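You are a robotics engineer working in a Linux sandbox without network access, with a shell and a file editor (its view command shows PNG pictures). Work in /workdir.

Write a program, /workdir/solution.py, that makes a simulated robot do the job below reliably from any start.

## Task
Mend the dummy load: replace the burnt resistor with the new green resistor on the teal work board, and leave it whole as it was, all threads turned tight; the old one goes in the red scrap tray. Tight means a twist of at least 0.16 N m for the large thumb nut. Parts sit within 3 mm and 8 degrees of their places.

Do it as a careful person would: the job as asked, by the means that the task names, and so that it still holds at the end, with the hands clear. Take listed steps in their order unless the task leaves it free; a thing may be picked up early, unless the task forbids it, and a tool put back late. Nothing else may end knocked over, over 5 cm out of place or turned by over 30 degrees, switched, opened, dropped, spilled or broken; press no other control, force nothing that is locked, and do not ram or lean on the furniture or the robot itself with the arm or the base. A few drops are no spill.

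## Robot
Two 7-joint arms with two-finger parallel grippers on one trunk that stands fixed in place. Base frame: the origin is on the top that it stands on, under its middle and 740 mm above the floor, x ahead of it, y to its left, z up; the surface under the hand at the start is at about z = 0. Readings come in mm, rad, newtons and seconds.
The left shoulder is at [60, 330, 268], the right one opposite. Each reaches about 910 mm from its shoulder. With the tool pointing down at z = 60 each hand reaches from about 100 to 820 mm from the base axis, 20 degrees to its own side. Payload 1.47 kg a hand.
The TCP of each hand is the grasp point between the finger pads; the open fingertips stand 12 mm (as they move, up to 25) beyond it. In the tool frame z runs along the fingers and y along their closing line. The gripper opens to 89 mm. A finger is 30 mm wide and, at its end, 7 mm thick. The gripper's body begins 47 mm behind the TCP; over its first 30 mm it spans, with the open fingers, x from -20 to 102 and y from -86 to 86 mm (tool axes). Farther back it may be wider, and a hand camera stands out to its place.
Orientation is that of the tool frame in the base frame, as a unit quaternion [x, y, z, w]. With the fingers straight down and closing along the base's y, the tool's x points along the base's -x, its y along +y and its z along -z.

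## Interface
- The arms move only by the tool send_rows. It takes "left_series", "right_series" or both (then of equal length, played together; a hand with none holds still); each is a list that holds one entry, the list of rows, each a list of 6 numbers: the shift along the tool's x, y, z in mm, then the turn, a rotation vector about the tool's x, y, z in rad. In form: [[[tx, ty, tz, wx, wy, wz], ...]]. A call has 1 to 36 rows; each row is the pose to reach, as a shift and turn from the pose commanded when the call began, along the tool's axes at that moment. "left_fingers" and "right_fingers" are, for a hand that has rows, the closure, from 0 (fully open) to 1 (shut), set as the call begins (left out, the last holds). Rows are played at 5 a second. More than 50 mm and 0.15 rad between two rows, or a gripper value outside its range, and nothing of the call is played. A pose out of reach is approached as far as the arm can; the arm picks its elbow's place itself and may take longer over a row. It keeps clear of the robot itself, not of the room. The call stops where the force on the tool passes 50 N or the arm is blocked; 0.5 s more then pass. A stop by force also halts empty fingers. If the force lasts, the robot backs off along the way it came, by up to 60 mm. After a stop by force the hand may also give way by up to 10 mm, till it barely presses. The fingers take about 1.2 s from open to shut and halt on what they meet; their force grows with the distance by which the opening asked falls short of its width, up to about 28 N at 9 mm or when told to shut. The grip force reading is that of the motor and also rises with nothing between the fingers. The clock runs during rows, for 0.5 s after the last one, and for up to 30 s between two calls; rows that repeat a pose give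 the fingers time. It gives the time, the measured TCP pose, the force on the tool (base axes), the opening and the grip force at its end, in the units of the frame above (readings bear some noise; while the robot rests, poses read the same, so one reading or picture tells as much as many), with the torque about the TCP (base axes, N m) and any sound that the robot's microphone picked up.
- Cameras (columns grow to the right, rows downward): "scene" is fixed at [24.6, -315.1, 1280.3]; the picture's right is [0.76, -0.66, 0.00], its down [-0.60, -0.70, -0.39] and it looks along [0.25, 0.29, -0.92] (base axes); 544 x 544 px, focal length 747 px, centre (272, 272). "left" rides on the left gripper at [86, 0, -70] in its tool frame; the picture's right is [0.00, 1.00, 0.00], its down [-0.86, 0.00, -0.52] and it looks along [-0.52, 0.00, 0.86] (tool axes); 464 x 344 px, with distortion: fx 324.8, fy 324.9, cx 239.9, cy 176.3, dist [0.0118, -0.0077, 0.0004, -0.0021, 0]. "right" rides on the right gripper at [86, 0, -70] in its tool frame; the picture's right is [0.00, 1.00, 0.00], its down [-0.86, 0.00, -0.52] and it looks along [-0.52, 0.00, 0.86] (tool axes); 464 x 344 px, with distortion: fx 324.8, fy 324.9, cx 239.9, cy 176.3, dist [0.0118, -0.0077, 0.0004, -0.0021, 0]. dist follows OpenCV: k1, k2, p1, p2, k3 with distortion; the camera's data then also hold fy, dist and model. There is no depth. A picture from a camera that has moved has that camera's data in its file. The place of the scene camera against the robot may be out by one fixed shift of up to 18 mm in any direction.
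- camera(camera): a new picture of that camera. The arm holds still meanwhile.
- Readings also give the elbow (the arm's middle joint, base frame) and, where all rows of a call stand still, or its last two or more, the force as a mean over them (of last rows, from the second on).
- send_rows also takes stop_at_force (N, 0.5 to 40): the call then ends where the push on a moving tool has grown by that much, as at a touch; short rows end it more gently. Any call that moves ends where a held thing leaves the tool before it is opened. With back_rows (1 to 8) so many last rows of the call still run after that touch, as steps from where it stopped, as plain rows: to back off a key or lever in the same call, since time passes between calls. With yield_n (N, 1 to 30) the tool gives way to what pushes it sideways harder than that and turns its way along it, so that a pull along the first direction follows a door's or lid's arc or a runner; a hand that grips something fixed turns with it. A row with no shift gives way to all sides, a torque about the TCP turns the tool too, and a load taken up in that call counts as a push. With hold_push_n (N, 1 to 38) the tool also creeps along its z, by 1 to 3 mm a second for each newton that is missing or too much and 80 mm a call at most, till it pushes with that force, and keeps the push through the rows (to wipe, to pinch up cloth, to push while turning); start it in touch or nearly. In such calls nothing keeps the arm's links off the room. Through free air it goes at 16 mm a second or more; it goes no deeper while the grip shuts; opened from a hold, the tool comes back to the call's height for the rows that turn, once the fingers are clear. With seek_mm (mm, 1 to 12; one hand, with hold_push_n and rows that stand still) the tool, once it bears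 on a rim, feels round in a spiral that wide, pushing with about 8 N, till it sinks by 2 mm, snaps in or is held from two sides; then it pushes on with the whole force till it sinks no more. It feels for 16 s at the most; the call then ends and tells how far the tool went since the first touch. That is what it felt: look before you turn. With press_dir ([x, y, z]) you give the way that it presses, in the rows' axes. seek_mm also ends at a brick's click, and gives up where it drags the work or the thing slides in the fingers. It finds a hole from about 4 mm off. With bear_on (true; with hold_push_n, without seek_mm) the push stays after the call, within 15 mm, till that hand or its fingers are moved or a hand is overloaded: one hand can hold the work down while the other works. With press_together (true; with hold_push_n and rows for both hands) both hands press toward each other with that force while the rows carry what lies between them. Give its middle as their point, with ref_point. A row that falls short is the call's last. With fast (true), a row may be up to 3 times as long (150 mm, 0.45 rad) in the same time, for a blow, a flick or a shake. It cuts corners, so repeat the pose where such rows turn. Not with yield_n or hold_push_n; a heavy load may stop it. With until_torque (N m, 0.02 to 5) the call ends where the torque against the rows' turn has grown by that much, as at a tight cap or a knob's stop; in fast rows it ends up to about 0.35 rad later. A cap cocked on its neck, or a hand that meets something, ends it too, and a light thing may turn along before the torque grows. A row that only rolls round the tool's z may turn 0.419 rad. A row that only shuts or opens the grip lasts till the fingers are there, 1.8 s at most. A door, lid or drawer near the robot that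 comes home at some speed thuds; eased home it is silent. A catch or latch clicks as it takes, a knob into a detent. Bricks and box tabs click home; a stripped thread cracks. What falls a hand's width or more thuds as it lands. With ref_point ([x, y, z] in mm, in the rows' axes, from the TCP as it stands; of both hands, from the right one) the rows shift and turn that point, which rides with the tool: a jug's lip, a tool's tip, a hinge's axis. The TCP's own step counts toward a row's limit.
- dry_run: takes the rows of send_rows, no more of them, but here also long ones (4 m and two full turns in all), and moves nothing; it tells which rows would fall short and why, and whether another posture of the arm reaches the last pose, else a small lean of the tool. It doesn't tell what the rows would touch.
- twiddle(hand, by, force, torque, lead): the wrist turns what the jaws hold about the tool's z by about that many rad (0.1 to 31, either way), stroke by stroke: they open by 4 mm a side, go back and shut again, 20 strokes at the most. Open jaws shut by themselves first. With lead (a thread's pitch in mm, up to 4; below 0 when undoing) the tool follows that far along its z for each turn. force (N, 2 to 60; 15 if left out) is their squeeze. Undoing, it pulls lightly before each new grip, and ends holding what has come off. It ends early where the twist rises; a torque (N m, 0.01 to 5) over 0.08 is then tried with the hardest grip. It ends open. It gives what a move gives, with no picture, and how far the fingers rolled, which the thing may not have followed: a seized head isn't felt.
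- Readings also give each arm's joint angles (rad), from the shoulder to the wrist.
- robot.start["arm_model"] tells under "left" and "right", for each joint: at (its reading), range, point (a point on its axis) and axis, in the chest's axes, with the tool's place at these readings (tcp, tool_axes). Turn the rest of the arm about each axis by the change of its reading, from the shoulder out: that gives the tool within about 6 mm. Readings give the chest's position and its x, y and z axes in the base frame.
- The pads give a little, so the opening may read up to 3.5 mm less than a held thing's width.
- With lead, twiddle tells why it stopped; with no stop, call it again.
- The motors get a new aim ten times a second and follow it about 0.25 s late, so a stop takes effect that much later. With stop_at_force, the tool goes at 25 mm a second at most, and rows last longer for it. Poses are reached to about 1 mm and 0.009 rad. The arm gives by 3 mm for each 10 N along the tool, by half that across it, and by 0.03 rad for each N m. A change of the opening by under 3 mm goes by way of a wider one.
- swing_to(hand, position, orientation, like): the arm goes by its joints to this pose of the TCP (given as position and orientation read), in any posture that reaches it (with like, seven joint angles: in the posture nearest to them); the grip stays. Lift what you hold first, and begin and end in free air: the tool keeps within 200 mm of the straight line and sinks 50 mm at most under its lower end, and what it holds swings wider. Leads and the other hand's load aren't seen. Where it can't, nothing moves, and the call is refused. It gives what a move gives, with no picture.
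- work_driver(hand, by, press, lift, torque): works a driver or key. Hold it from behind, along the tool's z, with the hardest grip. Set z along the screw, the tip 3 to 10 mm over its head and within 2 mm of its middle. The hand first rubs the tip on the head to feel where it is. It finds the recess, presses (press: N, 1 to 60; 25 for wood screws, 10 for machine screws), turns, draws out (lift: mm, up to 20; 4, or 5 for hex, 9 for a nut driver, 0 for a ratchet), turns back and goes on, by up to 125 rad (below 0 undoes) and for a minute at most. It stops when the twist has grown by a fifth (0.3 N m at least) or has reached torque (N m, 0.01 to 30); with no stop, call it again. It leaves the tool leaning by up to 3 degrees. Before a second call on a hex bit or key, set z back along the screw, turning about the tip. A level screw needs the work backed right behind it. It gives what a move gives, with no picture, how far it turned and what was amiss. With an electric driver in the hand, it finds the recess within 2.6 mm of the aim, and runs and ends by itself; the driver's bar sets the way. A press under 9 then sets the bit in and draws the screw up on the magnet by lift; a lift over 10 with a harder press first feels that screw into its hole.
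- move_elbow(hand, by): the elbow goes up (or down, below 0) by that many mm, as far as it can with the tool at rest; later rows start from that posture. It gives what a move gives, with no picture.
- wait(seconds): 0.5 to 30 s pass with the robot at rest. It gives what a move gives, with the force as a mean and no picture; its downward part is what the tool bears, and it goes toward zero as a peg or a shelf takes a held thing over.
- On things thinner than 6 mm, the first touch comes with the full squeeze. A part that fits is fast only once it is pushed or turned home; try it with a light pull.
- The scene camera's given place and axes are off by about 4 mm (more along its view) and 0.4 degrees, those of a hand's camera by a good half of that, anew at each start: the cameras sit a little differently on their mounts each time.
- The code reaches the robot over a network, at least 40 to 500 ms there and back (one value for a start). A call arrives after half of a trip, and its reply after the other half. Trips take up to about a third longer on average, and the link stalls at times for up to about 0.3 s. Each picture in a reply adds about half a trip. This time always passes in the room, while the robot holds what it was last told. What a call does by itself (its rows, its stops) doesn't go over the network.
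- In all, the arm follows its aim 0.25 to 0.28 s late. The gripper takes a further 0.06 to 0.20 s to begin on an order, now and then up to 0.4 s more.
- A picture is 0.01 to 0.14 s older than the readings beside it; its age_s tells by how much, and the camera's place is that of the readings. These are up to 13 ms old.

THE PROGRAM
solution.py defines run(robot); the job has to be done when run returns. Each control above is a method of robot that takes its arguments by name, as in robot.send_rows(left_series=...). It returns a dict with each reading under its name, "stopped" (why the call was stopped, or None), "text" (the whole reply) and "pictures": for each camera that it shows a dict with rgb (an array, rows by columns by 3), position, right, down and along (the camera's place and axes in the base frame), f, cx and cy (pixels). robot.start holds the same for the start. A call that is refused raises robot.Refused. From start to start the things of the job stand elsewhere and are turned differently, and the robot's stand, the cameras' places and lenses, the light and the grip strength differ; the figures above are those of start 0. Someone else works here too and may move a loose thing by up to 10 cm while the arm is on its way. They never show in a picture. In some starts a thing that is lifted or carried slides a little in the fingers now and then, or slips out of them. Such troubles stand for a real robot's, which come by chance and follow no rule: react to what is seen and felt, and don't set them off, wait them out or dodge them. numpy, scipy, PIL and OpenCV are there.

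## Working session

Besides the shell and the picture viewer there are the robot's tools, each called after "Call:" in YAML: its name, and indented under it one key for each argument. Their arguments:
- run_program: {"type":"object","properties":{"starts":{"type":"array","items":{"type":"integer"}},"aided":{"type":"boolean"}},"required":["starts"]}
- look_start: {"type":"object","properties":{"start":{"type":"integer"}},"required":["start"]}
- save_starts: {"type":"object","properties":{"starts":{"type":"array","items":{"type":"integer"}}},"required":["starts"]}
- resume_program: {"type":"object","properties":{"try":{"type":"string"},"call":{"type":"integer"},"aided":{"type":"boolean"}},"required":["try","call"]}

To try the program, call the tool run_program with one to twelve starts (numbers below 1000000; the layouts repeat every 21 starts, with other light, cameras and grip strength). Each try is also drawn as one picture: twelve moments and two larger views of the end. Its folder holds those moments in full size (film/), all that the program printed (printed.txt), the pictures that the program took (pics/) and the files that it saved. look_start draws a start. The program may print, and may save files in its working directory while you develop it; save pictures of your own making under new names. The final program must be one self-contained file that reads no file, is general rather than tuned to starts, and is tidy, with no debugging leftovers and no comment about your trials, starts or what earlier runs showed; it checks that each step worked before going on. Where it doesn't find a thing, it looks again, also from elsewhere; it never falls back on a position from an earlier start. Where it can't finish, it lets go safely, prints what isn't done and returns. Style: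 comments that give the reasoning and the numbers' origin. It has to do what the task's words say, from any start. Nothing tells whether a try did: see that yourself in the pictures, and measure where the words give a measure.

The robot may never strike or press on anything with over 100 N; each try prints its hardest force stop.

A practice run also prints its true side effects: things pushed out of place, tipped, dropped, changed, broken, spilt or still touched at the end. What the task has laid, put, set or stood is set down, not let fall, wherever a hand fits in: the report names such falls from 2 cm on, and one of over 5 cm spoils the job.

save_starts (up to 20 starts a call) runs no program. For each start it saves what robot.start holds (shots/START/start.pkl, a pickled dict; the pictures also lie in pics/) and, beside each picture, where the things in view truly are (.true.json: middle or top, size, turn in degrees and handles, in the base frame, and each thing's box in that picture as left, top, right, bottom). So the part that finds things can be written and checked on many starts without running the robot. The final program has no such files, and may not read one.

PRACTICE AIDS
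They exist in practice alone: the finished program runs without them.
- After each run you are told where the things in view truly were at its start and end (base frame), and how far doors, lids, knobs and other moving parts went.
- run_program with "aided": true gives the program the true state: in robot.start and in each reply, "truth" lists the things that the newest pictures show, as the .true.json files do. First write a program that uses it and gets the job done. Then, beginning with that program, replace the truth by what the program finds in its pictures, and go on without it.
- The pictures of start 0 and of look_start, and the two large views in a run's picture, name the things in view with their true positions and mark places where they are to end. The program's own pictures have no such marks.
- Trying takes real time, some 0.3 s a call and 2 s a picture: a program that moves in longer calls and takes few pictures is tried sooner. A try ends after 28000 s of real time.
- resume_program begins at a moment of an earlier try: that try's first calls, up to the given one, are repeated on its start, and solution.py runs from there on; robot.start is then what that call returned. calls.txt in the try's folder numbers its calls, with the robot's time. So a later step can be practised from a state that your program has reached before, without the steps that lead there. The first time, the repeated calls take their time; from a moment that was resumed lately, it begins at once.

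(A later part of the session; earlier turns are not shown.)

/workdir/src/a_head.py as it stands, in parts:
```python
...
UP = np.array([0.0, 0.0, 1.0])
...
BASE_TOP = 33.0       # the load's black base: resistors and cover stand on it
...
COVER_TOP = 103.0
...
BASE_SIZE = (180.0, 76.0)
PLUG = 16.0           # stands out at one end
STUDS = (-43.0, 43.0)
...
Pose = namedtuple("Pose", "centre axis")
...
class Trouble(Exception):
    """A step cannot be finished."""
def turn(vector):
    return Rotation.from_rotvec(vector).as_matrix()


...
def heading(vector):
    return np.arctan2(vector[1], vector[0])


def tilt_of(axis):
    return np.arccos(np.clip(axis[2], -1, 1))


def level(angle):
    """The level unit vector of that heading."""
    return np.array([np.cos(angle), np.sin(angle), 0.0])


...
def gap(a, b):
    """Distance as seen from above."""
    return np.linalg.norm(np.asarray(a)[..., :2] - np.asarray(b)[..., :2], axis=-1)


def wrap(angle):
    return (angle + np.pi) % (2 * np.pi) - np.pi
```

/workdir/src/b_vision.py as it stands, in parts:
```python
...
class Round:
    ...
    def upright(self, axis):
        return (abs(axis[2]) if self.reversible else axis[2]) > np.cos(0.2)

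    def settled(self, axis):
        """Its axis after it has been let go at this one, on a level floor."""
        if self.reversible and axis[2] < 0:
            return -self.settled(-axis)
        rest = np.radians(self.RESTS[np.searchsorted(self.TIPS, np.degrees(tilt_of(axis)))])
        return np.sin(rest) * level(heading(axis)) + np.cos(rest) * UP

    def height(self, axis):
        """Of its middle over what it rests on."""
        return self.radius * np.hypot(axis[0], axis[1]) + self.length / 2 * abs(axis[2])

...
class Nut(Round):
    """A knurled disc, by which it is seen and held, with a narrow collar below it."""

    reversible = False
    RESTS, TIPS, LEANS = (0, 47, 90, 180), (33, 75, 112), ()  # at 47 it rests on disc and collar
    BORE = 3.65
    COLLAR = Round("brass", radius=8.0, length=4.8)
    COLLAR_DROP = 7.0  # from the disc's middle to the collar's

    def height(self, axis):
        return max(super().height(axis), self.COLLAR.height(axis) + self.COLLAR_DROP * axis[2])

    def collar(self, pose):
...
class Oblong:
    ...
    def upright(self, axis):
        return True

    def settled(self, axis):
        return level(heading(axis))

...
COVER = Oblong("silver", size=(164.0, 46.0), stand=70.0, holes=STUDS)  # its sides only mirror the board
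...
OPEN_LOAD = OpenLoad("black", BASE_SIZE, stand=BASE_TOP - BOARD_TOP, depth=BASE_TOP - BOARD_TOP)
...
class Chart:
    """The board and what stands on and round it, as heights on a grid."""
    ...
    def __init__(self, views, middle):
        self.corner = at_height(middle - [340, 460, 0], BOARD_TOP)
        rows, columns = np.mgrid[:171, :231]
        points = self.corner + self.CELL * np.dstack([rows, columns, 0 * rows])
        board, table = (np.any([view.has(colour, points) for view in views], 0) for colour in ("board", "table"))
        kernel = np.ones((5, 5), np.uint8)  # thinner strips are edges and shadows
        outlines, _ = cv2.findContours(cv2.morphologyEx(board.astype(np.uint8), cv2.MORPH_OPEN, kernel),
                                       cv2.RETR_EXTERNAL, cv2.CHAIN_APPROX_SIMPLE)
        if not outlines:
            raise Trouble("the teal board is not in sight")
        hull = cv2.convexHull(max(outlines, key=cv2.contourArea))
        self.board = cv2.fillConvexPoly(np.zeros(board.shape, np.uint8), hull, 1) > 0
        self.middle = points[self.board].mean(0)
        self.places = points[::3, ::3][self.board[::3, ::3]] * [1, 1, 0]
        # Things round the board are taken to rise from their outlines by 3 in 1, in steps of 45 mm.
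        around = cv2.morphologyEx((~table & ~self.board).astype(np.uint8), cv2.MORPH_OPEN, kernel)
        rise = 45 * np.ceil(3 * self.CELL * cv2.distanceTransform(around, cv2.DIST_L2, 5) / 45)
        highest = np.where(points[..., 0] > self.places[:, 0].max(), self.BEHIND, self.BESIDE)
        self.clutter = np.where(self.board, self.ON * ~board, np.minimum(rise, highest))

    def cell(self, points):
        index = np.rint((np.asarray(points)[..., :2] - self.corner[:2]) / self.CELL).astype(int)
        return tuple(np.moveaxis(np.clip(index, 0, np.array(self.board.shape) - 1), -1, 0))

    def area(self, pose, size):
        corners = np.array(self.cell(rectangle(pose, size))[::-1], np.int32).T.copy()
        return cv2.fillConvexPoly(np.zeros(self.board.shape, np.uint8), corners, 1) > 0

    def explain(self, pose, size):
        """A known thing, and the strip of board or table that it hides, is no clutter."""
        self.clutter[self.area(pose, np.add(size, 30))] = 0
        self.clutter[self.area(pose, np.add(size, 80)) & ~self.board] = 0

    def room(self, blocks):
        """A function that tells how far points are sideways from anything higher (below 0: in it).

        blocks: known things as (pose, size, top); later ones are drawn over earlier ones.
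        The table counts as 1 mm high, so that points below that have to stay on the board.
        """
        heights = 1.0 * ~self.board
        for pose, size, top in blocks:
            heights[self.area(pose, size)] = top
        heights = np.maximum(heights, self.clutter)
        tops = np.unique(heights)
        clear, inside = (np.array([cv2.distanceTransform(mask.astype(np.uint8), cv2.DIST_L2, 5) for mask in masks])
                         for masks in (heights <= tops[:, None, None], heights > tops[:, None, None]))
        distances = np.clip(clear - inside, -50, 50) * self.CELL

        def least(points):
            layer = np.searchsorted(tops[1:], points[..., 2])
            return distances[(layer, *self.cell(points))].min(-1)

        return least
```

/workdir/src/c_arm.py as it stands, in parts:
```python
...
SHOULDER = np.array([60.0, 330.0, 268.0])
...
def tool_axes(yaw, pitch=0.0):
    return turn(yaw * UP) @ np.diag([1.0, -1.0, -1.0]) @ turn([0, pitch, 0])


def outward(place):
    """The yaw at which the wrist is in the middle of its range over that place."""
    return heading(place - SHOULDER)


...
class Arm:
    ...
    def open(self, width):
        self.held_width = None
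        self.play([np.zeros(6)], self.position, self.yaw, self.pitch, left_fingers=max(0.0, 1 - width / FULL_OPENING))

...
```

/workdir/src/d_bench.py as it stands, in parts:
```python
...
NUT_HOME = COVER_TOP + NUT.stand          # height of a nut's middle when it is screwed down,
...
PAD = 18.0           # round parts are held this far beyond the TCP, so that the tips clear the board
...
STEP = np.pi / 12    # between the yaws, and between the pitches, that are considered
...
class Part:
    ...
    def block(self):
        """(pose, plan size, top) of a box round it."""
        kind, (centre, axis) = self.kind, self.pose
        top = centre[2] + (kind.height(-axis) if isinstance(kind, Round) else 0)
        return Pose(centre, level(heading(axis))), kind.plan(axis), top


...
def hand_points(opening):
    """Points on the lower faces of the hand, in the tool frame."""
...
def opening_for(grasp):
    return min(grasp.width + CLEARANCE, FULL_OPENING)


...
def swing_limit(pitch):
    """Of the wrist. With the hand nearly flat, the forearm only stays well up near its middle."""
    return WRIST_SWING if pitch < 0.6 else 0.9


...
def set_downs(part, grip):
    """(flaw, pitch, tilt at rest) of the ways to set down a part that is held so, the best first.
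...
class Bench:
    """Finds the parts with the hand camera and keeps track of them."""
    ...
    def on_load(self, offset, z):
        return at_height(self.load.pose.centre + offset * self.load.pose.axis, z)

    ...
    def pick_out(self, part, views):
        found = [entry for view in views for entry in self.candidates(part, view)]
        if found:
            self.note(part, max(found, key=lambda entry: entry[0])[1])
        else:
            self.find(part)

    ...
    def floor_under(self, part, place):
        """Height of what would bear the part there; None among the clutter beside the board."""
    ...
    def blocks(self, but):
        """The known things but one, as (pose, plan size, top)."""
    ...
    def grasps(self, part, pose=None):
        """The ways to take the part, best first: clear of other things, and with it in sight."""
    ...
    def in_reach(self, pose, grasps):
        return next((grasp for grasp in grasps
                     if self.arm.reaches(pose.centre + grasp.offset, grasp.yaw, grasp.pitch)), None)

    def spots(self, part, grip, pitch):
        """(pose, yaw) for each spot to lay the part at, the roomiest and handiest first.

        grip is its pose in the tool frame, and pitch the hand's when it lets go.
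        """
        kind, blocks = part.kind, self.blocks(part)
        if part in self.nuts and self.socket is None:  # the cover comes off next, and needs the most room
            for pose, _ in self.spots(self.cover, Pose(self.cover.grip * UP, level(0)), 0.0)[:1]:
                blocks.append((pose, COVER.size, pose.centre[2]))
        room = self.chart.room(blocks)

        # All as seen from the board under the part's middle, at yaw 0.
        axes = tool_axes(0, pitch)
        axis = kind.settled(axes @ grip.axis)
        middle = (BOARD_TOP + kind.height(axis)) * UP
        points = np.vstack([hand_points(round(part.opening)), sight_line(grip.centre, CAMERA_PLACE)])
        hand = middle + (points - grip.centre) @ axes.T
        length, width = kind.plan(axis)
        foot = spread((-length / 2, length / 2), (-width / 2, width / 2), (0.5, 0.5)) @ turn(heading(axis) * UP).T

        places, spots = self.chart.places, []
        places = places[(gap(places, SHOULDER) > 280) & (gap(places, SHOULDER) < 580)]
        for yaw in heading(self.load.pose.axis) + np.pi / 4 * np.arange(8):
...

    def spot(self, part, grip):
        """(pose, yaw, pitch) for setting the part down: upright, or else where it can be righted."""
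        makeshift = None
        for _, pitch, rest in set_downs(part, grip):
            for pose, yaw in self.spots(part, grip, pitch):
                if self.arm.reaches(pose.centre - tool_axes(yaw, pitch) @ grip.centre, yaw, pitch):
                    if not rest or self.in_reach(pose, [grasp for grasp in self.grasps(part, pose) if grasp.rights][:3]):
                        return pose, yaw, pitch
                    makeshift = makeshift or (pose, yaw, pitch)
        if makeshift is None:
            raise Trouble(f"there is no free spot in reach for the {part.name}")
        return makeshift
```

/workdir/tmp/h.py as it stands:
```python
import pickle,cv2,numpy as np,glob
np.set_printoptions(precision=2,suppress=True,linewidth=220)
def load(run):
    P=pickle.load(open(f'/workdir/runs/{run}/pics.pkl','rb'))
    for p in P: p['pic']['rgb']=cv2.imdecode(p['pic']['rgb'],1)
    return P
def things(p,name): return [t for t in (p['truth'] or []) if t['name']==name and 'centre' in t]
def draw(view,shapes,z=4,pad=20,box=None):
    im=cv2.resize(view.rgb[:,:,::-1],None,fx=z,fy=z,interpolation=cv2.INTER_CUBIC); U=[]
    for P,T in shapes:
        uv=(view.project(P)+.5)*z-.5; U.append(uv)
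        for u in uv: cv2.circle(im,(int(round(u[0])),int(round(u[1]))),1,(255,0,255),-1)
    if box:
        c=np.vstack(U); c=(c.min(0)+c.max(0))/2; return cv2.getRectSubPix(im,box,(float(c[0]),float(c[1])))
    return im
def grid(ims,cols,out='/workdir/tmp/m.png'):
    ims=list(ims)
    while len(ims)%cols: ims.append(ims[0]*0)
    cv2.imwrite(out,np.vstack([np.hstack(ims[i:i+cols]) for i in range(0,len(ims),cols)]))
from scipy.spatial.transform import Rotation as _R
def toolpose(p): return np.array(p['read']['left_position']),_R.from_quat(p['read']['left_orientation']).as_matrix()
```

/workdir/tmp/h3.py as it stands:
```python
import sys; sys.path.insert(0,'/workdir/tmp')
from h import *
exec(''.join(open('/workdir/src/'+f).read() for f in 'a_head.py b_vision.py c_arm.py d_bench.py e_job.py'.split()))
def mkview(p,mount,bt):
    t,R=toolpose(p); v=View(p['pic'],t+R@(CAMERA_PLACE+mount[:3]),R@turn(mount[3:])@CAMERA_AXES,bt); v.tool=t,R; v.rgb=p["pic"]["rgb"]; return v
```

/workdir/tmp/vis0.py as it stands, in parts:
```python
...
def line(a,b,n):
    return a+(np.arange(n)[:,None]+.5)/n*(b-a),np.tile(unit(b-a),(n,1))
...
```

```bash
cd /workdir/tmp && cat > t31.py <<'E'
from h3 import *
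import os,time,sys,collections
class FakeArm:
    n=0
    def reaches(s,p,yaw,pitch):
        s.n+=1
        w=gap(p-247*np.sin(pitch)*level(yaw),SHOULDER)
        cam=p+tool_axes(yaw,pitch)@[102,0,-60]
        return 160<w<665 and gap(p,SHOULDER)<720 and gap(cam,[0,0])>150 and abs(yaw-outward(p))<2.9
def setup(run):
    P=load(run); mount,bt,ch=pickle.load(open(f'/workdir/runs/{run}/state.pkl','rb'))
    views=[mkview(p,mount*0,bt) for p in P[:3]]
    b=Bench(FakeArm()); mid=ch['corner']+[340,460,0]; b.chart=Chart(views,mid)
    b.pick_out(b.load,views); b.cover.pose=b.load.pose
    for n,s in zip(b.nuts,STUDS): n.pose=Pose(b.on_load(s,NUT_HOME),UP)
    b.chart.explain(b.load.pose, np.add(BASE_SIZE, (2 * PLUG, 0)))
    for part in (b.tray,b.new): b.pick_out(part,views); b.chart.explain(*part.block()[:2])
    for part in (*b.nuts,b.cover):
        part.pose=b.spot(part,Pose(part.grip*UP,level(0) if part is b.cover else -UP))[0]
    b.socket=24.; b.load.kind,b.load.pose=OPEN_LOAD,Pose(b.on_load(0,BASE_TOP),b.load.pose.axis)
    return b
def chartim(b):
    H=1.0*~b.chart.board*10
    for pose,size,top in b.blocks(None): H[b.chart.area(pose,size)]=top
    H=np.maximum(H,b.chart.clutter); im=cv2.applyColorMap(np.clip(H*1.7,0,255).astype(np.uint8),cv2.COLORMAP_JET)[::-1,::-1]
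    return cv2.resize(im,None,fx=1.8,fy=1.8,interpolation=cv2.INTER_NEAREST)
if __name__=='__main__':
    runs=sorted(os.path.basename(r) for r in glob.glob('/workdir/runs/011_start*'))[int(sys.argv[1])::2]
    rng=np.random.default_rng(int(sys.argv[1])); ims=[]
    for run in runs:
        t0=time.time(); b=setup(run); ims.append(chartim(b)); print(run,'setup %.1f'%(time.time()-t0),flush=True)
        for k,(part,tilt) in enumerate([(b.new,90),(b.new,90),(b.new,90),(b.nuts[0],90),(b.nuts[1],90),(b.nuts[0],180),(b.nuts[1],180)]):
            keep=part.pose; room=b.chart.room(b.blocks(part))
            while True:
                c=b.load.pose.centre+[rng.normal(0,90),rng.normal(0,100),0]; ax=turn(np.radians(tilt)*level(rng.uniform(0,7)))@UP
                fl=b.floor_under(part,c)
                if fl is None: continue
                c[2]=fl+part.kind.height(ax)
                if room(np.array([c+s*ax*part.kind.length/2 for s in (-1,-.5,0,.5,1)]))>part.kind.radius: break
            part.pose=Pose(c,ax); line='  %s %d at %s:'%(part.name[:6],tilt,(c-b.load.pose.centre*[1,1,0]).round()); t0=time.time(); b.arm.n=0
            for step in range(6):
                g=b.in_reach(part.pose,b.grasps(part))
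                if g is None: line+=' NOREACH'; break
                axes=tool_axes(g.yaw,g.pitch); hand=room(part.pose.centre+g.offset+hand_points(round(opening_for(g)))@axes.T)
                grip=Pose(-axes.T@g.offset,axes.T@g.axis)
                line+=' [p%.0f w%.0f room %.0f%s'%(np.degrees(g.pitch),g.width,hand,' R' if g.rights else '')
                try: pose,yaw,pitch=b.spot(part,grip)
                except Trouble: line+=' NOSPOT'; break
                line+=' > p%.0f t%.0f]'%(np.degrees(pitch),np.degrees(tilt_of(pose.axis))); part.pose=pose
                if part.kind.upright(pose.axis): break
            else: line+=' LOOP'
            print(line,'%.0fs %d dry'%(time.time()-t0,b.arm.n),flush=True); part.pose=keep
    grid(ims,3,'/workdir/tmp/m%s.png'%sys.argv[1])
E
export OMP_NUM_THREADS=1 OPENBLAS_NUM_THREADS=1; (timeout 560 python3 t31.py 0 > o0.txt 2>&1 &); timeout 560 python3 t31.py 1 > o1.txt 2>&1; sleep 5; cat o0.txt o1.txt
```

```text
011_start10 setup 4.6
  new re 90 at [117.  95.  18.]: [p15 w19 room 8 > p15 t90] [p45 w19 room 12 R > p-45 t0] 2s 6 dry
  new re 90 at [-114.  -62.   18.]: [p0 w19 room 12 > p0 t90] [p-30 w19 room 14 R > p60 t0] 2s 5 dry
  new re 90 at [123. -67.  18.]: [p15 w19 room 22 > p15 t90] [p45 w19 room 12 R > p-45 t0] 2s 6 dry
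  first  90 at [-83. -46.  22.]: [p30 w25 room 11 R > p-30 t0] 1s 5 dry
  second 90 at [-91. -21.  22.]: [p30 w26 room 17 R > p30 t90] [p30 w26 room 28 R > p30 t90] [p30 w26 room 28 R > p30 t90] [p30 w26 room 28 R > p30 t90] [p30 w26 room 28 R > p30 t90] [p30 w26 room 28 R > p30 t90] LOOP 8s 41 dry
  first  180 at [-59. -13.  14.]: [p0 w25 room 4 > p0 t180] [p45 w25 room 12 R > p-30 t90] [p0 w25 room 24 R > p-30 t47] [p0 w25 room 24 R > p-32 t0] 4s 15 dry
  second 180 at [ 134. -126.   14.]: [p-30 w25 room 16 R > p45 t90] [p-15 w25 room 8 R > p45 t0] 1s 5 dry
011_start23 setup 5.0
  new re 90 at [121.  78.  18.]: [p0 w35 room 4 > p0 t90] [p45 w19 room 6 R > p-45 t0] 2s 6 dry
  new re 90 at [-28. 146.  18.]: [p0 w67 room 4 > p-0 t90] [p45 w19 room 4 R > p-45 t0] 8s 26 dry
  new re 90 at [162. 132.  18.]: [p-15 w19 room -4 > p-15 t90] [p-30 w19 room 12 R > p60 t0] 3s 8 dry
  first  90 at [-116.   40.   22.]: [p-15 w25 room -4 > p60 t0] 0s 2 dry
  second 90 at [143. 132.  22.]: [p30 w22 room 12 > p30 t90] [p30 w27 room 14 R > p30 t90] [p15 w25 room 20 R > p60 t47] [p15 w25 room 20 R > p47 t0] 4s 11 dry
  first  180 at [ 90. -62.  14.]: [p0 w25 room 8 > p0 t180] [p-30 w25 room 18 R > p45 t90] [p0 w25 room 8 R > p-30 t47] [p15 w25 room 28 R > p-32 t0] 5s 11 dry
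  second 180 at [ 52. 182.  84.]: [p60 w25 room 77 R > p-15 t90] [p-15 w25 room 8 R > p45 t0] 2s 7 dry
011_start25 setup 4.6
  new re 90 at [142. -43.  18.]: [p30 w67 room 12 > p30 t90] [p45 w19 room 4 R > p-45 t0] 3s 6 dry
  new re 90 at [-97.  87.  18.]: [p0 w64 room 20 > p7 t90] [p-30 w19 room 16 R > p60 t0] 3s 5 dry
  new re 90 at [ 35. -58.  42.]: [p0 w67 room 4 > p-0 t90] [p45 w19 room 6 R > p-45 t0] 3s 6 dry
  first  90 at [-68. 142.  22.]: [p15 w27 room 4 R > p-30 t47] [p-15 w26 room 16 R > p-31 t0] 3s 5 dry
  second 90 at [ 76. 116.  22.]: [p0 w26 room 8 R > p45 t47] [p30 w26 room 25 R > p22 t47] [p15 w27 room 16 R > p43 t0] 3s 8 dry
  first  180 at [ -93. -104.   14.]: [p0 w25 room 4 > p0 t180] [p-30 w25 room 20 R > p45 t90] [p30 w25 room 12 R > p45 t47] [p30 w26 room 16 R > p46 t0] 6s 32 dry
  second 180 at [ 32. 132.  14.]: [p15 w25 room 4 > p15 t180] [p-30 w25 room 4 R > p45 t90] [p30 w25 room 12 R > p45 t47] [p30 w26 room 16 R > p46 t0] 5s 11 dry
011_start27 setup 5.4
  new re 90 at [38. 37. 42.]: [p0 w67 room 8 > p0 t90] [p-30 w19 room 12 R > p60 t0] 3s 7 dry
  new re 90 at [148.  92.  18.]: [p15 w35 room 4 > p15 t90] [p45 w19 room 11 R > p-45 t0] 4s 12 dry
  new re 90 at [ 52. -20.  18.]: [p0 w64 room -4 > p-4 t90] [p-30 w19 room 16 R > p60 t0] 3s 11 dry
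  first  90 at [-58.  68.  22.]: [p0 w26 room 12 R > p-30 t47] [p30 w25 room 11 R > p-17 t0] 2s 5 dry
  second 90 at [122. 100.  22.]: [p15 w26 room 4 R > p-30 t47] [p30 w25 room 14 R > p-17 t0] 2s 5 dry
  first  180 at [-133.  120.   14.]: [p15 w25 room 8 > p15 t180] [p45 w25 room 4 R > p-30 t90] [p45 w27 room 9 R > p-30 t0] 3s 8 dry
  second 180 at [-113. -118.   14.]: [p45 w25 room 17 R > p-30 t90] [p-15 w25 room 16 R > p60 t0] 2s 5 dry
011_start30 setup 4.9
  new re 90 at [117. -35.  18.]: [p15 w64 room 8 > p-6 t90] [p45 w19 room 4 R > p-45 t0] 5s 18 dry
  new re 90 at [-44. 176.  88.]: [p-30 w19 room 56 R > p60 t0] 0s 2 dry
  new re 90 at [-34. 255.  18.]: [p15 w35 room 12 > p15 t90] [p-30 w19 room 32 R > p60 t0] 3s 10 dry
  first  90 at [-110.   20.   22.]: [p15 w14 room 8 > p-7 t90] [p-15 w25 room 20 R > p45 t0] 2s 5 dry
  second 90 at [ 96. -92.  22.]: [p-30 w26 room 16 R > p15 t47] [p-15 w25 room 24 R > p32 t0] 2s 5 dry
  first  180 at [ 77. -67.  14.]: [p-30 w25 room 4 R > p45 t90] [p0 w25 room 8 R > p-30 t47] [p15 w25 room 20 R > p-32 t0] 2s 8 dry
  second 180 at [-75. 235.  14.]: [p0 w25 room 4 > p0 t180] [p-30 w25 room 20 R > p45 t90] [p0 w25 room 8 R > p-30 t47] [p0 w26 room 8 R > p-31 t0] 3s 13 dry
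011_start33 setup 5.3
  new re 90 at [128.  45.  18.]: [p15 w35 room 18 > p15 t90] [p45 w19 room 4 R > p-45 t0] 5s 14 dry
  new re 90 at [-86.  56.  18.]: [p15 w19 room 8 > p15 t90] [p-30 w19 room 4 R > p60 t0] 3s 9 dry
011_start22 setup 5.2
  new re 90 at [31. 82. 42.]: [p0 w35 room 12 > p-0 t90] [p-30 w19 room 4 R > p60 t0] 2s 5 dry
  new re 90 at [-117.   91.   18.]: [p0 w19 room 23 > p-0 t90] [p45 w19 room 16 R > p-45 t0] 2s 6 dry
  new re 90 at [-11. 212.  88.]: [p-30 w19 room 44 R > p60 t0] 1s 2 dry
  first  90 at [-34. 204.  92.]: [p-15 w25 room 119 R > p45 t0] 1s 2 dry
  second 90 at [ 60. -51.  22.]: [p0 w14 room 4 > p-4 t90] [p0 w25 room 12 R > p45 t47] [p30 w25 room 22 R > p47 t0] 3s 8 dry
  first  180 at [-61.  -7.  14.]: [p0 w25 room 4 > p0 t180] [p45 w25 room 8 R > p-30 t90] [p0 w25 room 12 R > p-30 t47] [p0 w25 room 24 R > p-32 t0] 4s 11 dry
  second 180 at [82. -2. 14.]: [p0 w25 room 24 > p0 t180] [p45 w25 room 8 R > p-30 t90] [p0 w25 room 12 R > p-30 t47] [p0 w25 room 24 R > p-32 t0] 4s 11 dry
011_start24 setup 5.0
  new re 90 at [-28.   5.  42.]: [p45 w19 room 8 R > p-45 t0] 1s 2 dry
  new re 90 at [-27. -81.  42.]: [p30 w35 room 8 > p30 t90] [p-30 w19 room 4 R > p60 t0] 2s 5 dry
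  new re 90 at [23. 90. 42.]: [p0 w19 room 12 > p0 t90] [p45 w19 room 4 R > p-45 t0] 3s 7 dry
  first  90 at [-108.   88.   22.]: [p30 w25 room 12 R > p-30 t0] 1s 2 dry
  second 90 at [-58.  -0.  22.]: [p0 w26 room 9 R > p-30 t47] [p15 w25 room 8 R > p-32 t0] 2s 5 dry
  first  180 at [ 78. -13.  14.]: [p0 w25 room -4 > p0 t180] [p45 w25 room 12 R > p-30 t90] [p0 w25 room 8 R > p-30 t47] [p0 w25 room 20 R > p-32 t0] 4s 11 dry
  second 180 at [110.  38.  14.]: [p0 w25 room 8 > p0 t180] [p0 w25 room 20 > p0 t180] [p0 w25 room 20 > p0 t180] [p0 w25 room 20 > p0 t180] [p0 w25 room 20 > p0 t180] [p0 w25 room 20 > p0 t180] LOOP 7s 18 dry
011_start26 setup 4.5
  new re 90 at [-136.  175.   18.]: [p0 w19 room 46 > p-0 t90] [p-30 w19 room 8 R > p60 t0] 3s 8 dry
  new re 90 at [77.  3. 18.]: [p0 w67 room 8 > p0 t90] [p45 w19 room 9 R > p-45 t0] 3s 8 dry
  new re 90 at [-64.  47.  18.]: [p-15 w64 room -4 > p-0 t90] [p45 w19 room 9 R > p-45 t0] 3s 9 dry
  first  90 at [-222.   62.   12.]: [p0 w22 room 8 R > p45 t47] [p0 w27 room 9 R > p-28 t0] 2s 5 dry
  second 90 at [ -90. -125.   22.]: [p0 w25 room 13 R > p-30 t47] [p-15 w25 room 12 R > p-32 t0] 2s 5 dry
  first  180 at [-98. 146.  14.]: [p45 w25 room 4 R > p-30 t90] [p30 w27 room 4 R > p-15 t47] [p0 w25 room 37 R > p-32 t0] 4s 9 dry
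  second 180 at [-104.   83.   14.]: [p45 w25 room 16 R > p-30 t90] [p0 w27 room 9 R > p-30 t47] [p0 w27 room 11 R > p-28 t0] 4s 8 dry
011_start28 setup 6.5
  new re 90 at [-95. -90.  18.]: [p0 w35 room 20 > p0 t90] [p-30 w19 room 4 R > p60 t0] 3s 7 dry
  new re 90 at [ 146. -118.   18.]: [p30 w67 room 21 > p30 t90] [p-30 w19 room 11 R > p60 t0] 5s 11 dry
  new re 90 at [  16. -167.   18.]: [p0 w19 room 36 > p0 t90] [p45 w19 room 12 R > p-45 t0] 3s 9 dry
  first  90 at [ -52. -117.   22.]: [p0 w27 room 4 R > p-30 t47] [p15 w25 room 9 R > p-32 t0] 3s 5 dry
  second 90 at [119.  49.  22.]: [p15 w25 room 12 R > p45 t47] [p0 w25 room 32 R > p-32 t0] 2s 5 dry
  first  180 at [-103.  -78.   14.]: [p45 w25 room 13 R > p-30 t90] [p30 w25 room 4 R > p-30 t0] 2s 5 dry
  second 180 at [110.  96.  14.]: [p0 w25 room 4 > p0 t180] [p45 w25 room 8 R > p-30 t90] [p30 w25 room 4 R > p-30 t0] 3s 8 dry
011_start32 setup 5.1
  new re 90 at [165. 202.  18.]: [p15 w35 room 4 > p15 t90] [p-30 w19 room 4 R > p60 t0] 3s 9 dry
  new re 90 at [-114.  187.   18.]: [p0 w64 room 20 > p7 t90] [p-30 w19 room 4 R > p60 t0] 3s 14 dry
  new re 90 at [-105.  -44.   18.]: [p15 w67 room 12 > p15 t90] [p45 w19 room 12 R > p-45 t0] 3s 12 dry
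  first  90 at [-30.   6.  46.]: [p0 w26 room 8 R > p-30 t47] [p15 w27 room 16 R > p-13 t0] 2s 6 dry
  second 90 at [ 68. -32.  22.]: [p-15 w22 room 4 R > p30 t47] [p-15 w26 room 12 R > p16 t0] 2s 9 dry
  first  180 at [-60. -53.  14.]: [p0 w25 room 4 > p0 t180] [p45 w25 room 16 R > p-30 t90] [p45 w25 room 28 R > p-30 t0] 3s 17 dry
  second 180 at [32. 40. 38.]: [p0 w25 room 4 > p0 t180] [p45 w25 room 8 R > p-30 t90] [p45 w25 room 28 R > p-30 t0] 3s 12 dry
011_start37 setup 4.7
  new re 90 at [-182.   42.    9.]: [p0 w67 room 20 > p-0 t90] [p45 w19 room 4 R > p-45 t0] 3s 8 dry
  new re 90 at [-127.   77.   18.]: [p0 w35 room 8 > p-0 t90] [p45 w19 room 8 R > p-45 t0] 3s 10 dry
  new re 90 at [  18. -161.   18.]: [p0 w64 room 4 > p-4 t90] [p-30 w19 room 8 R > p60 t0] 3s 8 dry
  first  90 at [-32.  32.  46.]: [p30 w26 room 4 R > p60 t47] [p0 w25 room 46 R > p47 t0] 1s 5 dry
  second 90 at [ 61. -47.  22.]: [p0 w14 room 4 > p-2 t90] [p0 w25 room 16 R > p60 t0] 2s 5 dry
  first  180 at [-78.  62.  14.]: [p45 w25 room 12 R > p-30 t90] [p0 w25 room 38 R > p-30 t47] [p15 w25 room 26 R > p-32 t0] 3s 9 dry
  second 180 at [-93.   4.  14.]: [p45 w25 room 24 R > p-30 t90] [p-15 w25 room 4 R > p60 t0] 2s 5 dry
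```

```bash
cd /workdir/tmp && tail -9 o0.txt; python3 -c "
import cv2,numpy as np
cv2.imwrite('m.png',np.vstack([cv2.imread('m0.png'),cv2.imread('m1.png')]))"
```

```text
  second 180 at [-75. 235.  14.]: [p0 w25 room 4 > p0 t180] [p-30 w25 room 20 R > p45 t90] [p0 w25 room 8 R > p-30 t47] [p0 w26 room 8 R > p-31 t0] 3s 13 dry
011_start33 setup 5.3
  new re 90 at [128.  45.  18.]: [p15 w35 room 18 > p15 t90] [p45 w19 room 4 R > p-45 t0] 5s 14 dry
  new re 90 at [-86.  56.  18.]: [p15 w19 room 8 > p15 t90] [p-30 w19 room 4 R > p60 t0] 3s 9 dry
  new re 90 at [108.  64.  18.]: [p15 w67 room 4 > p15 t90] [p45 w19 room 4 R > p-45 t0] 4s 12 dry
  first  90 at [ 37. -26.  46.]: [p-15 w27 room 4 R > p60 t0] 0s 2 dry
  second 90 at [ 111. -111.   22.]: [p15 w27 room 12 R > p-30 t47] [p0 w25 room 12 R > p-32 t0] 2s 5 dry
  first  180 at [-83.  68.  14.]: [p45 w25 room 16 R > p-30 t90] [p45 w27 room 8 R > p-30 t0] 3s 6 dry
  second 180 at [ -50. -110.   14.]: [p0 w25 room 8 > p0 t180] [p45 w25 room 24 R > p-30 t90] [p0 w25 room 4 R > p-30 t47] [p0 w25 room 16 R > p-32 t0] 4s 11 dry
```

View /workdir/tmp/m.png

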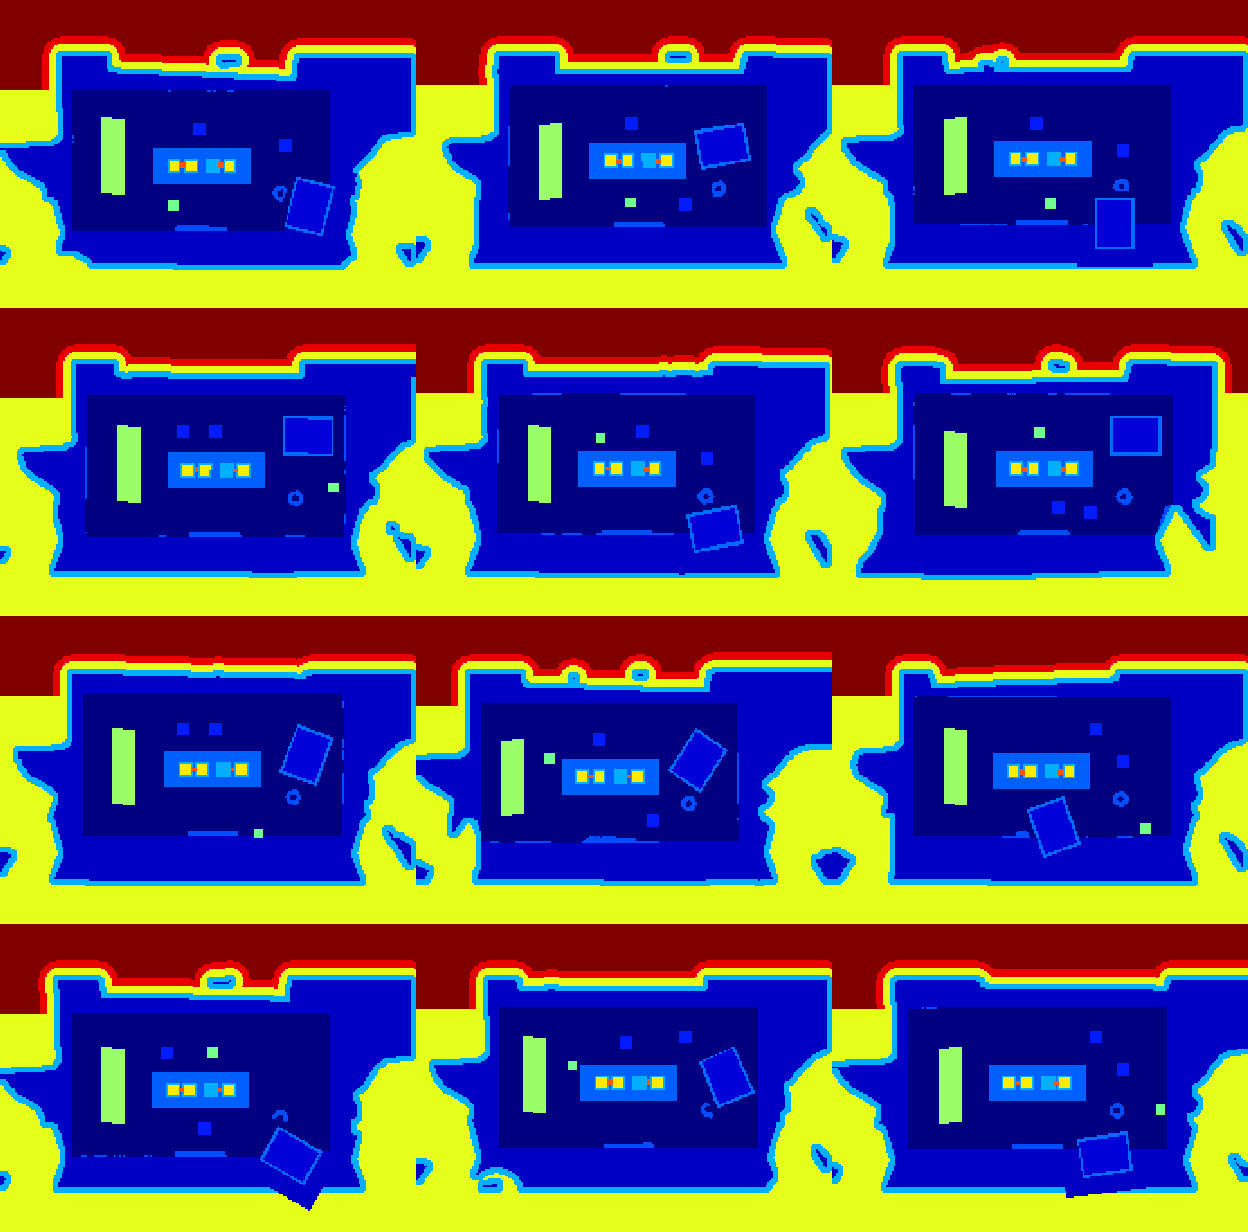

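```bash
cd /workdir && cat > tmp/ed.py <<'E'
def sub(path, old, new, count=1):
    s=open(path).read()
    assert s.count(old)>=1, (path, old[:60])
    assert count!=1 or s.count(old)==1, (path, 'many', old[:60])
    open(path,'w').write(s.replace(old,new))
def between(path, start, end, new):
    s=open(path).read(); a=s.index(start); b=s.index(end,a) if end else len(s)
    open(path,'w').write(s[:a]+new+s[b:])
A,B,C,D,J=['/workdir/src/'+f for f in 'a_head.py b_vision.py c_arm.py d_bench.py e_job.py'.split()]
E
cd tmp && python3 - <<'E'
from ed import *
sub(B,'(33, 75, 112)','(38, 75, 112)')
between(B,'        # Things round the board are taken','    def cell(self','''        # Things round the board are taken to rise from their outlines by 3 in 1. The leaflet behind
        # it is too like the table in colour to be outlined, so a slope is assumed all along there.
        around = cv2.morphologyEx((~table & ~self.board).astype(np.uint8), cv2.MORPH_OPEN, kernel)
        inward = self.CELL * cv2.distanceTransform(around, cv2.DIST_L2, 5)
        behind = points[..., 0] - points[self.board][:, 0].max() - 10
        self.clutter = np.where(self.board, self.ON * ~board, self.slope(inward, self.BESIDE))
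        self.backdrop = self.slope(behind, self.BEHIND)

    @staticmethod
    def slope(run, top):
        return np.clip(45 * np.ceil(3 * run / 45), 0, top)  # few distinct heights keep room() quick

''')
sub(B,'heights = np.maximum(heights, self.clutter)','heights = np.max([heights, self.clutter, self.backdrop], 0)')
sub(D,'''        kind, blocks = part.kind, self.blocks(part)
        if part in self.nuts and self.socket is None:  # the cover comes off next, and needs the most room
            for pose, _ in self.spots(self.cover, Pose(self.cover.grip * UP, level(0)), 0.0)[:1]:
                blocks.append((pose, COVER.size, pose.centre[2]))
        room = self.chart.room(blocks)

        # All as seen from the board under the part's middle, at yaw 0.
        axes = tool_axes(0, pitch)
        axis = kind.settled(axes @ grip.axis)
''','''        kind, axes, blocks = part.kind, tool_axes(0, pitch), self.blocks(part)
        axis = kind.settled(axes @ grip.axis)
        if part in self.nuts and self.socket is None and kind.upright(axis):  # keep the cover its room
            for pose, _ in self.spots(self.cover, Pose(self.cover.grip * UP, level(0)), 0.0)[:1]:
                blocks.append((pose, COVER.size, pose.centre[2]))
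        room = self.chart.room(blocks)

        # All as seen from the board under the part's middle, at yaw 0.
''')
between(D,'    def spot(self, part, grip):',None,'''    def spot(self, part, grip):
        """(pose, yaw, pitch) for setting the part down: upright, or else where it can be righted."""
        for _, pitch, rest in set_downs(part, grip):
            makeshift = None
            for pose, yaw in self.spots(part, grip, pitch):
                if self.arm.reaches(pose.centre - tool_axes(yaw, pitch) @ grip.centre, yaw, pitch):
                    if not rest or self.in_reach(pose, [way for way in self.grasps(part, pose) if way.rights][:3]):
                        return pose, yaw, pitch
                    makeshift = makeshift or (pose, yaw, pitch)
            if makeshift:
                return makeshift
        raise Trouble(f"there is no free spot in reach for the {part.name}")
''')
sub('t31.py','''keep=part.pose; room''','''keep=part.pose
            if part in b.nuts: b.cover.pose=Pose(b.on_load(0,COVER_TOP),b.load.pose.axis); b.socket=None
            room''')
sub('t31.py','H=np.maximum(H,b.chart.clutter)','H=np.max([H,b.chart.clutter,b.chart.backdrop],0)')
sub('t31.py',"int(sys.argv[1])); ims","int(sys.argv[1])+10); ims")
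E
export OMP_NUM_THREADS=1 OPENBLAS_NUM_THREADS=1; timeout 560 python3 t31.py 0 > o0.txt 2>&1 & timeout 560 python3 t31.py 1 > o1.txt 2>&1; wait; cat o0.txt o1.txt | awk '/setup/{next} {n=gsub(/\[p/,"[p"); k=substr($0,3,6)" "($0~/ 180 at/?180:90); c[k" steps "n]++} /LOOP|NOREACH|NOSPOT|Error|room -/{print} END{for(x in c) print x,c[x]}' | sort
```

```text
  first  180 at [-54.  94.  14.]: [p0 w25 room -12 > p0 t180] [p45 w25 room 24 R > p-30 t90] [p0 w25 room 17 R > p-30 t47] [p15 w25 room 14 R > p-32 t0] 6s 23 dry
  first  180 at [-59. -46.  14.]: [p45 w25 room -8 > p-30 t90] [p-15 w25 room 12 R > p45 t0] 5s 5 dry
  first  180 at [-60.  28.  14.]: [p45 w25 room -8 > p-30 t90] [p0 w25 room 40 R > p-30 t47] [p15 w25 room 24 R > p-32 t0] 4s 9 dry
  first  180 at [123.  46.  14.]: [p30 w25 room -4 > p30 t180] [p45 w25 room 36 R > p-30 t90] [p30 w27 room 32 R > p-30 t0] 3s 14 dry
  new re 90 at [  49. -145.   18.]: [p0 w35 room -4 > p-0 t90] [p45 w19 room 11 R > p-45 t0] 2s 6 dry
  new re 90 at [ 94. -12.  18.]: [p15 w64 room -4 > p6 t90] [p45 w19 room 8 R > p-45 t0] 3s 8 dry
  new re 90 at [-24. -32.  42.]: [p-30 w19 room -12 > p60 t0] 0s 2 dry
  new re 90 at [102. -75.  18.]: [p15 w67 room 20 > p15 t90] [p15 w67 room 20 > p15 t90] [p15 w67 room 20 > p15 t90] [p15 w67 room 20 > p15 t90] [p15 w67 room 20 > p15 t90] [p15 w67 room 20 > p15 t90] LOOP 60s 234 dry
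  new re 90 at [104.  18.  18.]: [p15 w19 room -4 > p15 t90] [p45 w19 room 8 R > p-45 t0] 3s 8 dry
  new re 90 at [149. -17.  18.]: [p45 w67 room -12 > p45 t90] [p30 w64 room 4 > p6 t90] [p-30 w19 room 8 R > p60 t0] 7s 23 dry
  new re 90 at [85. 71. 18.]: [p15 w35 room -4 > p15 t90] [p-30 w19 room 16 R > p60 t0] 2s 6 dry
  second 180 at [   2. -119.   14.]: [p0 w25 room -8 > p0 t180] [p45 w25 room 24 R > p-30 t90] [p0 w25 room 17 R > p-30 t47] [p15 w25 room 14 R > p-32 t0] 6s 19 dry
  second 180 at [ -17. -144.   14.]: [p-30 w25 room -4 > p45 t90] [p0 w25 room 20 R > p60 t0] 2s 6 dry
  second 180 at [ 161. -152.   14.]: [p60 w25 room -8 > p-15 t90] [p45 w25 room 28 R > p-30 t0] 2s 5 dry
  second 180 at [ 60. -34.  14.]: [p0 w25 room -4 > p0 t180] [p45 w25 room 20 R > p-30 t90] [p-15 w25 room 12 R > p45 t0] 5s 8 dry
  second 180 at [-58. -72.  14.]: [p45 w25 room -12 > p-30 t90] [p45 w26 room 16 R > p-30 t0] 3s 5 dry
  second 180 at [120. -51.  14.]: [p-30 w25 room -8 > p45 t90] [p30 w25 room 44 R > p60 t47] [p15 w25 room 20 R > p60 t0] 2s 9 dry
first  180 steps 2 2
first  180 steps 3 7
first  180 steps 4 3
first  90 steps 1 3
first  90 steps 2 8
first  90 steps 3 1
new re 90 steps 1 6
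new re 90 steps 2 28
new re 90 steps 3 1
new re 90 steps 6 1
second 180 steps 2 3
second 180 steps 3 8
second 180 steps 4 1
second 90 steps 1 3
second 90 steps 2 9
```

```bash
cd /workdir/tmp && grep -B3 -A2 LOOP o0.txt o1.txt | cut -c1-150; cat > t32.py <<'E'
from t31 import *
ims=[]
for run in sorted(os.path.basename(r) for r in glob.glob('/workdir/runs/011_start*')):
    b=setup(run); part=b.new; room=b.chart.room(b.blocks(part)); im=chartim(b); places=b.chart.places; n={}
    for pitch,col in ((-30,(255,255,255)),(45,(255,0,255))):
        p=np.radians(pitch); cnt=0
        for yaw in np.arange(24)*STEP:
            axes=tool_axes(yaw,p); sw=np.abs(wrap(yaw-heading((places-SHOULDER).T)))
            off=17*level(yaw)*(-1 if pitch<0 else 1)-axes@[10*(-1 if pitch>0 else 1),0,PAD]+(18.3+1)*UP
            pts=hand_points(41)@axes.T+off
            wr=gap(places+off-247*np.sin(p)*level(yaw),SHOULDER)
            ok=(room(places[:,None]+pts)>3)&(sw<swing_limit(p))&(wr>170)&(wr<650)&(room(places[:,None]+np.linspace(-32,32,7)[:,None]*level(yaw)+[0,0,.5])>10)
            cnt+=ok.sum()
            for q in places[ok]:
                r,c=b.chart.cell(q); u=np.array([(230-c)*1.8,(170-r)*1.8]); d=level(yaw)
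                cv2.line(im,tuple(u.astype(int)),tuple((u-4*d[[1,0]]).astype(int)),col,1)
        n[pitch]=cnt
    print(run,n); ims.append(im)
grid(ims,3)
E
python3 t32.py
```

```text
o1.txt-011_start28 setup 4.2
o1.txt-  new re 90 at [ 68. 183.  88.]: [p45 w19 room 78 R > p-45 t0] 1s 2 dry
o1.txt-  new re 90 at [  16. -150.   18.]: [p0 w19 room 28 > p0 t90] [p45 w19 room 8 R > p-45 t0] 3s 12 dry
o1.txt:  new re 90 at [102. -75.  18.]: [p15 w67 room 20 > p15 t90] [p15 w67 room 20 > p15 t90] [p15 w67 room 20 > p15 t90] [p15 w67 room 20 > p15 t90
o1.txt-  first  90 at [-120.   89.   22.]: [p15 w27 room 4 R > p60 t47] [p30 w26 room 25 R > p46 t0] 2s 5 dry
o1.txt-  second 90 at [-76. 131.  22.]: [p0 w25 room 9 R > p-30 t47] [p15 w25 room 24 R > p-32 t0] 2s 5 dry
011_start10 {-30: np.int64(140), 45: np.int64(330)}
011_start22 {-30: np.int64(151), 45: np.int64(297)}
011_start23 {-30: np.int64(37), 45: np.int64(110)}
011_start24 {-30: np.int64(42), 45: np.int64(88)}
011_start25 {-30: np.int64(281), 45: np.int64(476)}
011_start26 {-30: np.int64(371), 45: np.int64(566)}
011_start27 {-30: np.int64(95), 45: np.int64(236)}
011_start28 {-30: np.int64(162), 45: np.int64(563)}
011_start30 {-30: np.int64(217), 45: np.int64(445)}
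011_start32 {-30: np.int64(91), 45: np.int64(266)}
011_start33 {-30: np.int64(22), 45: np.int64(102)}
011_start37 {-30: np.int64(527), 45: np.int64(524)}
```

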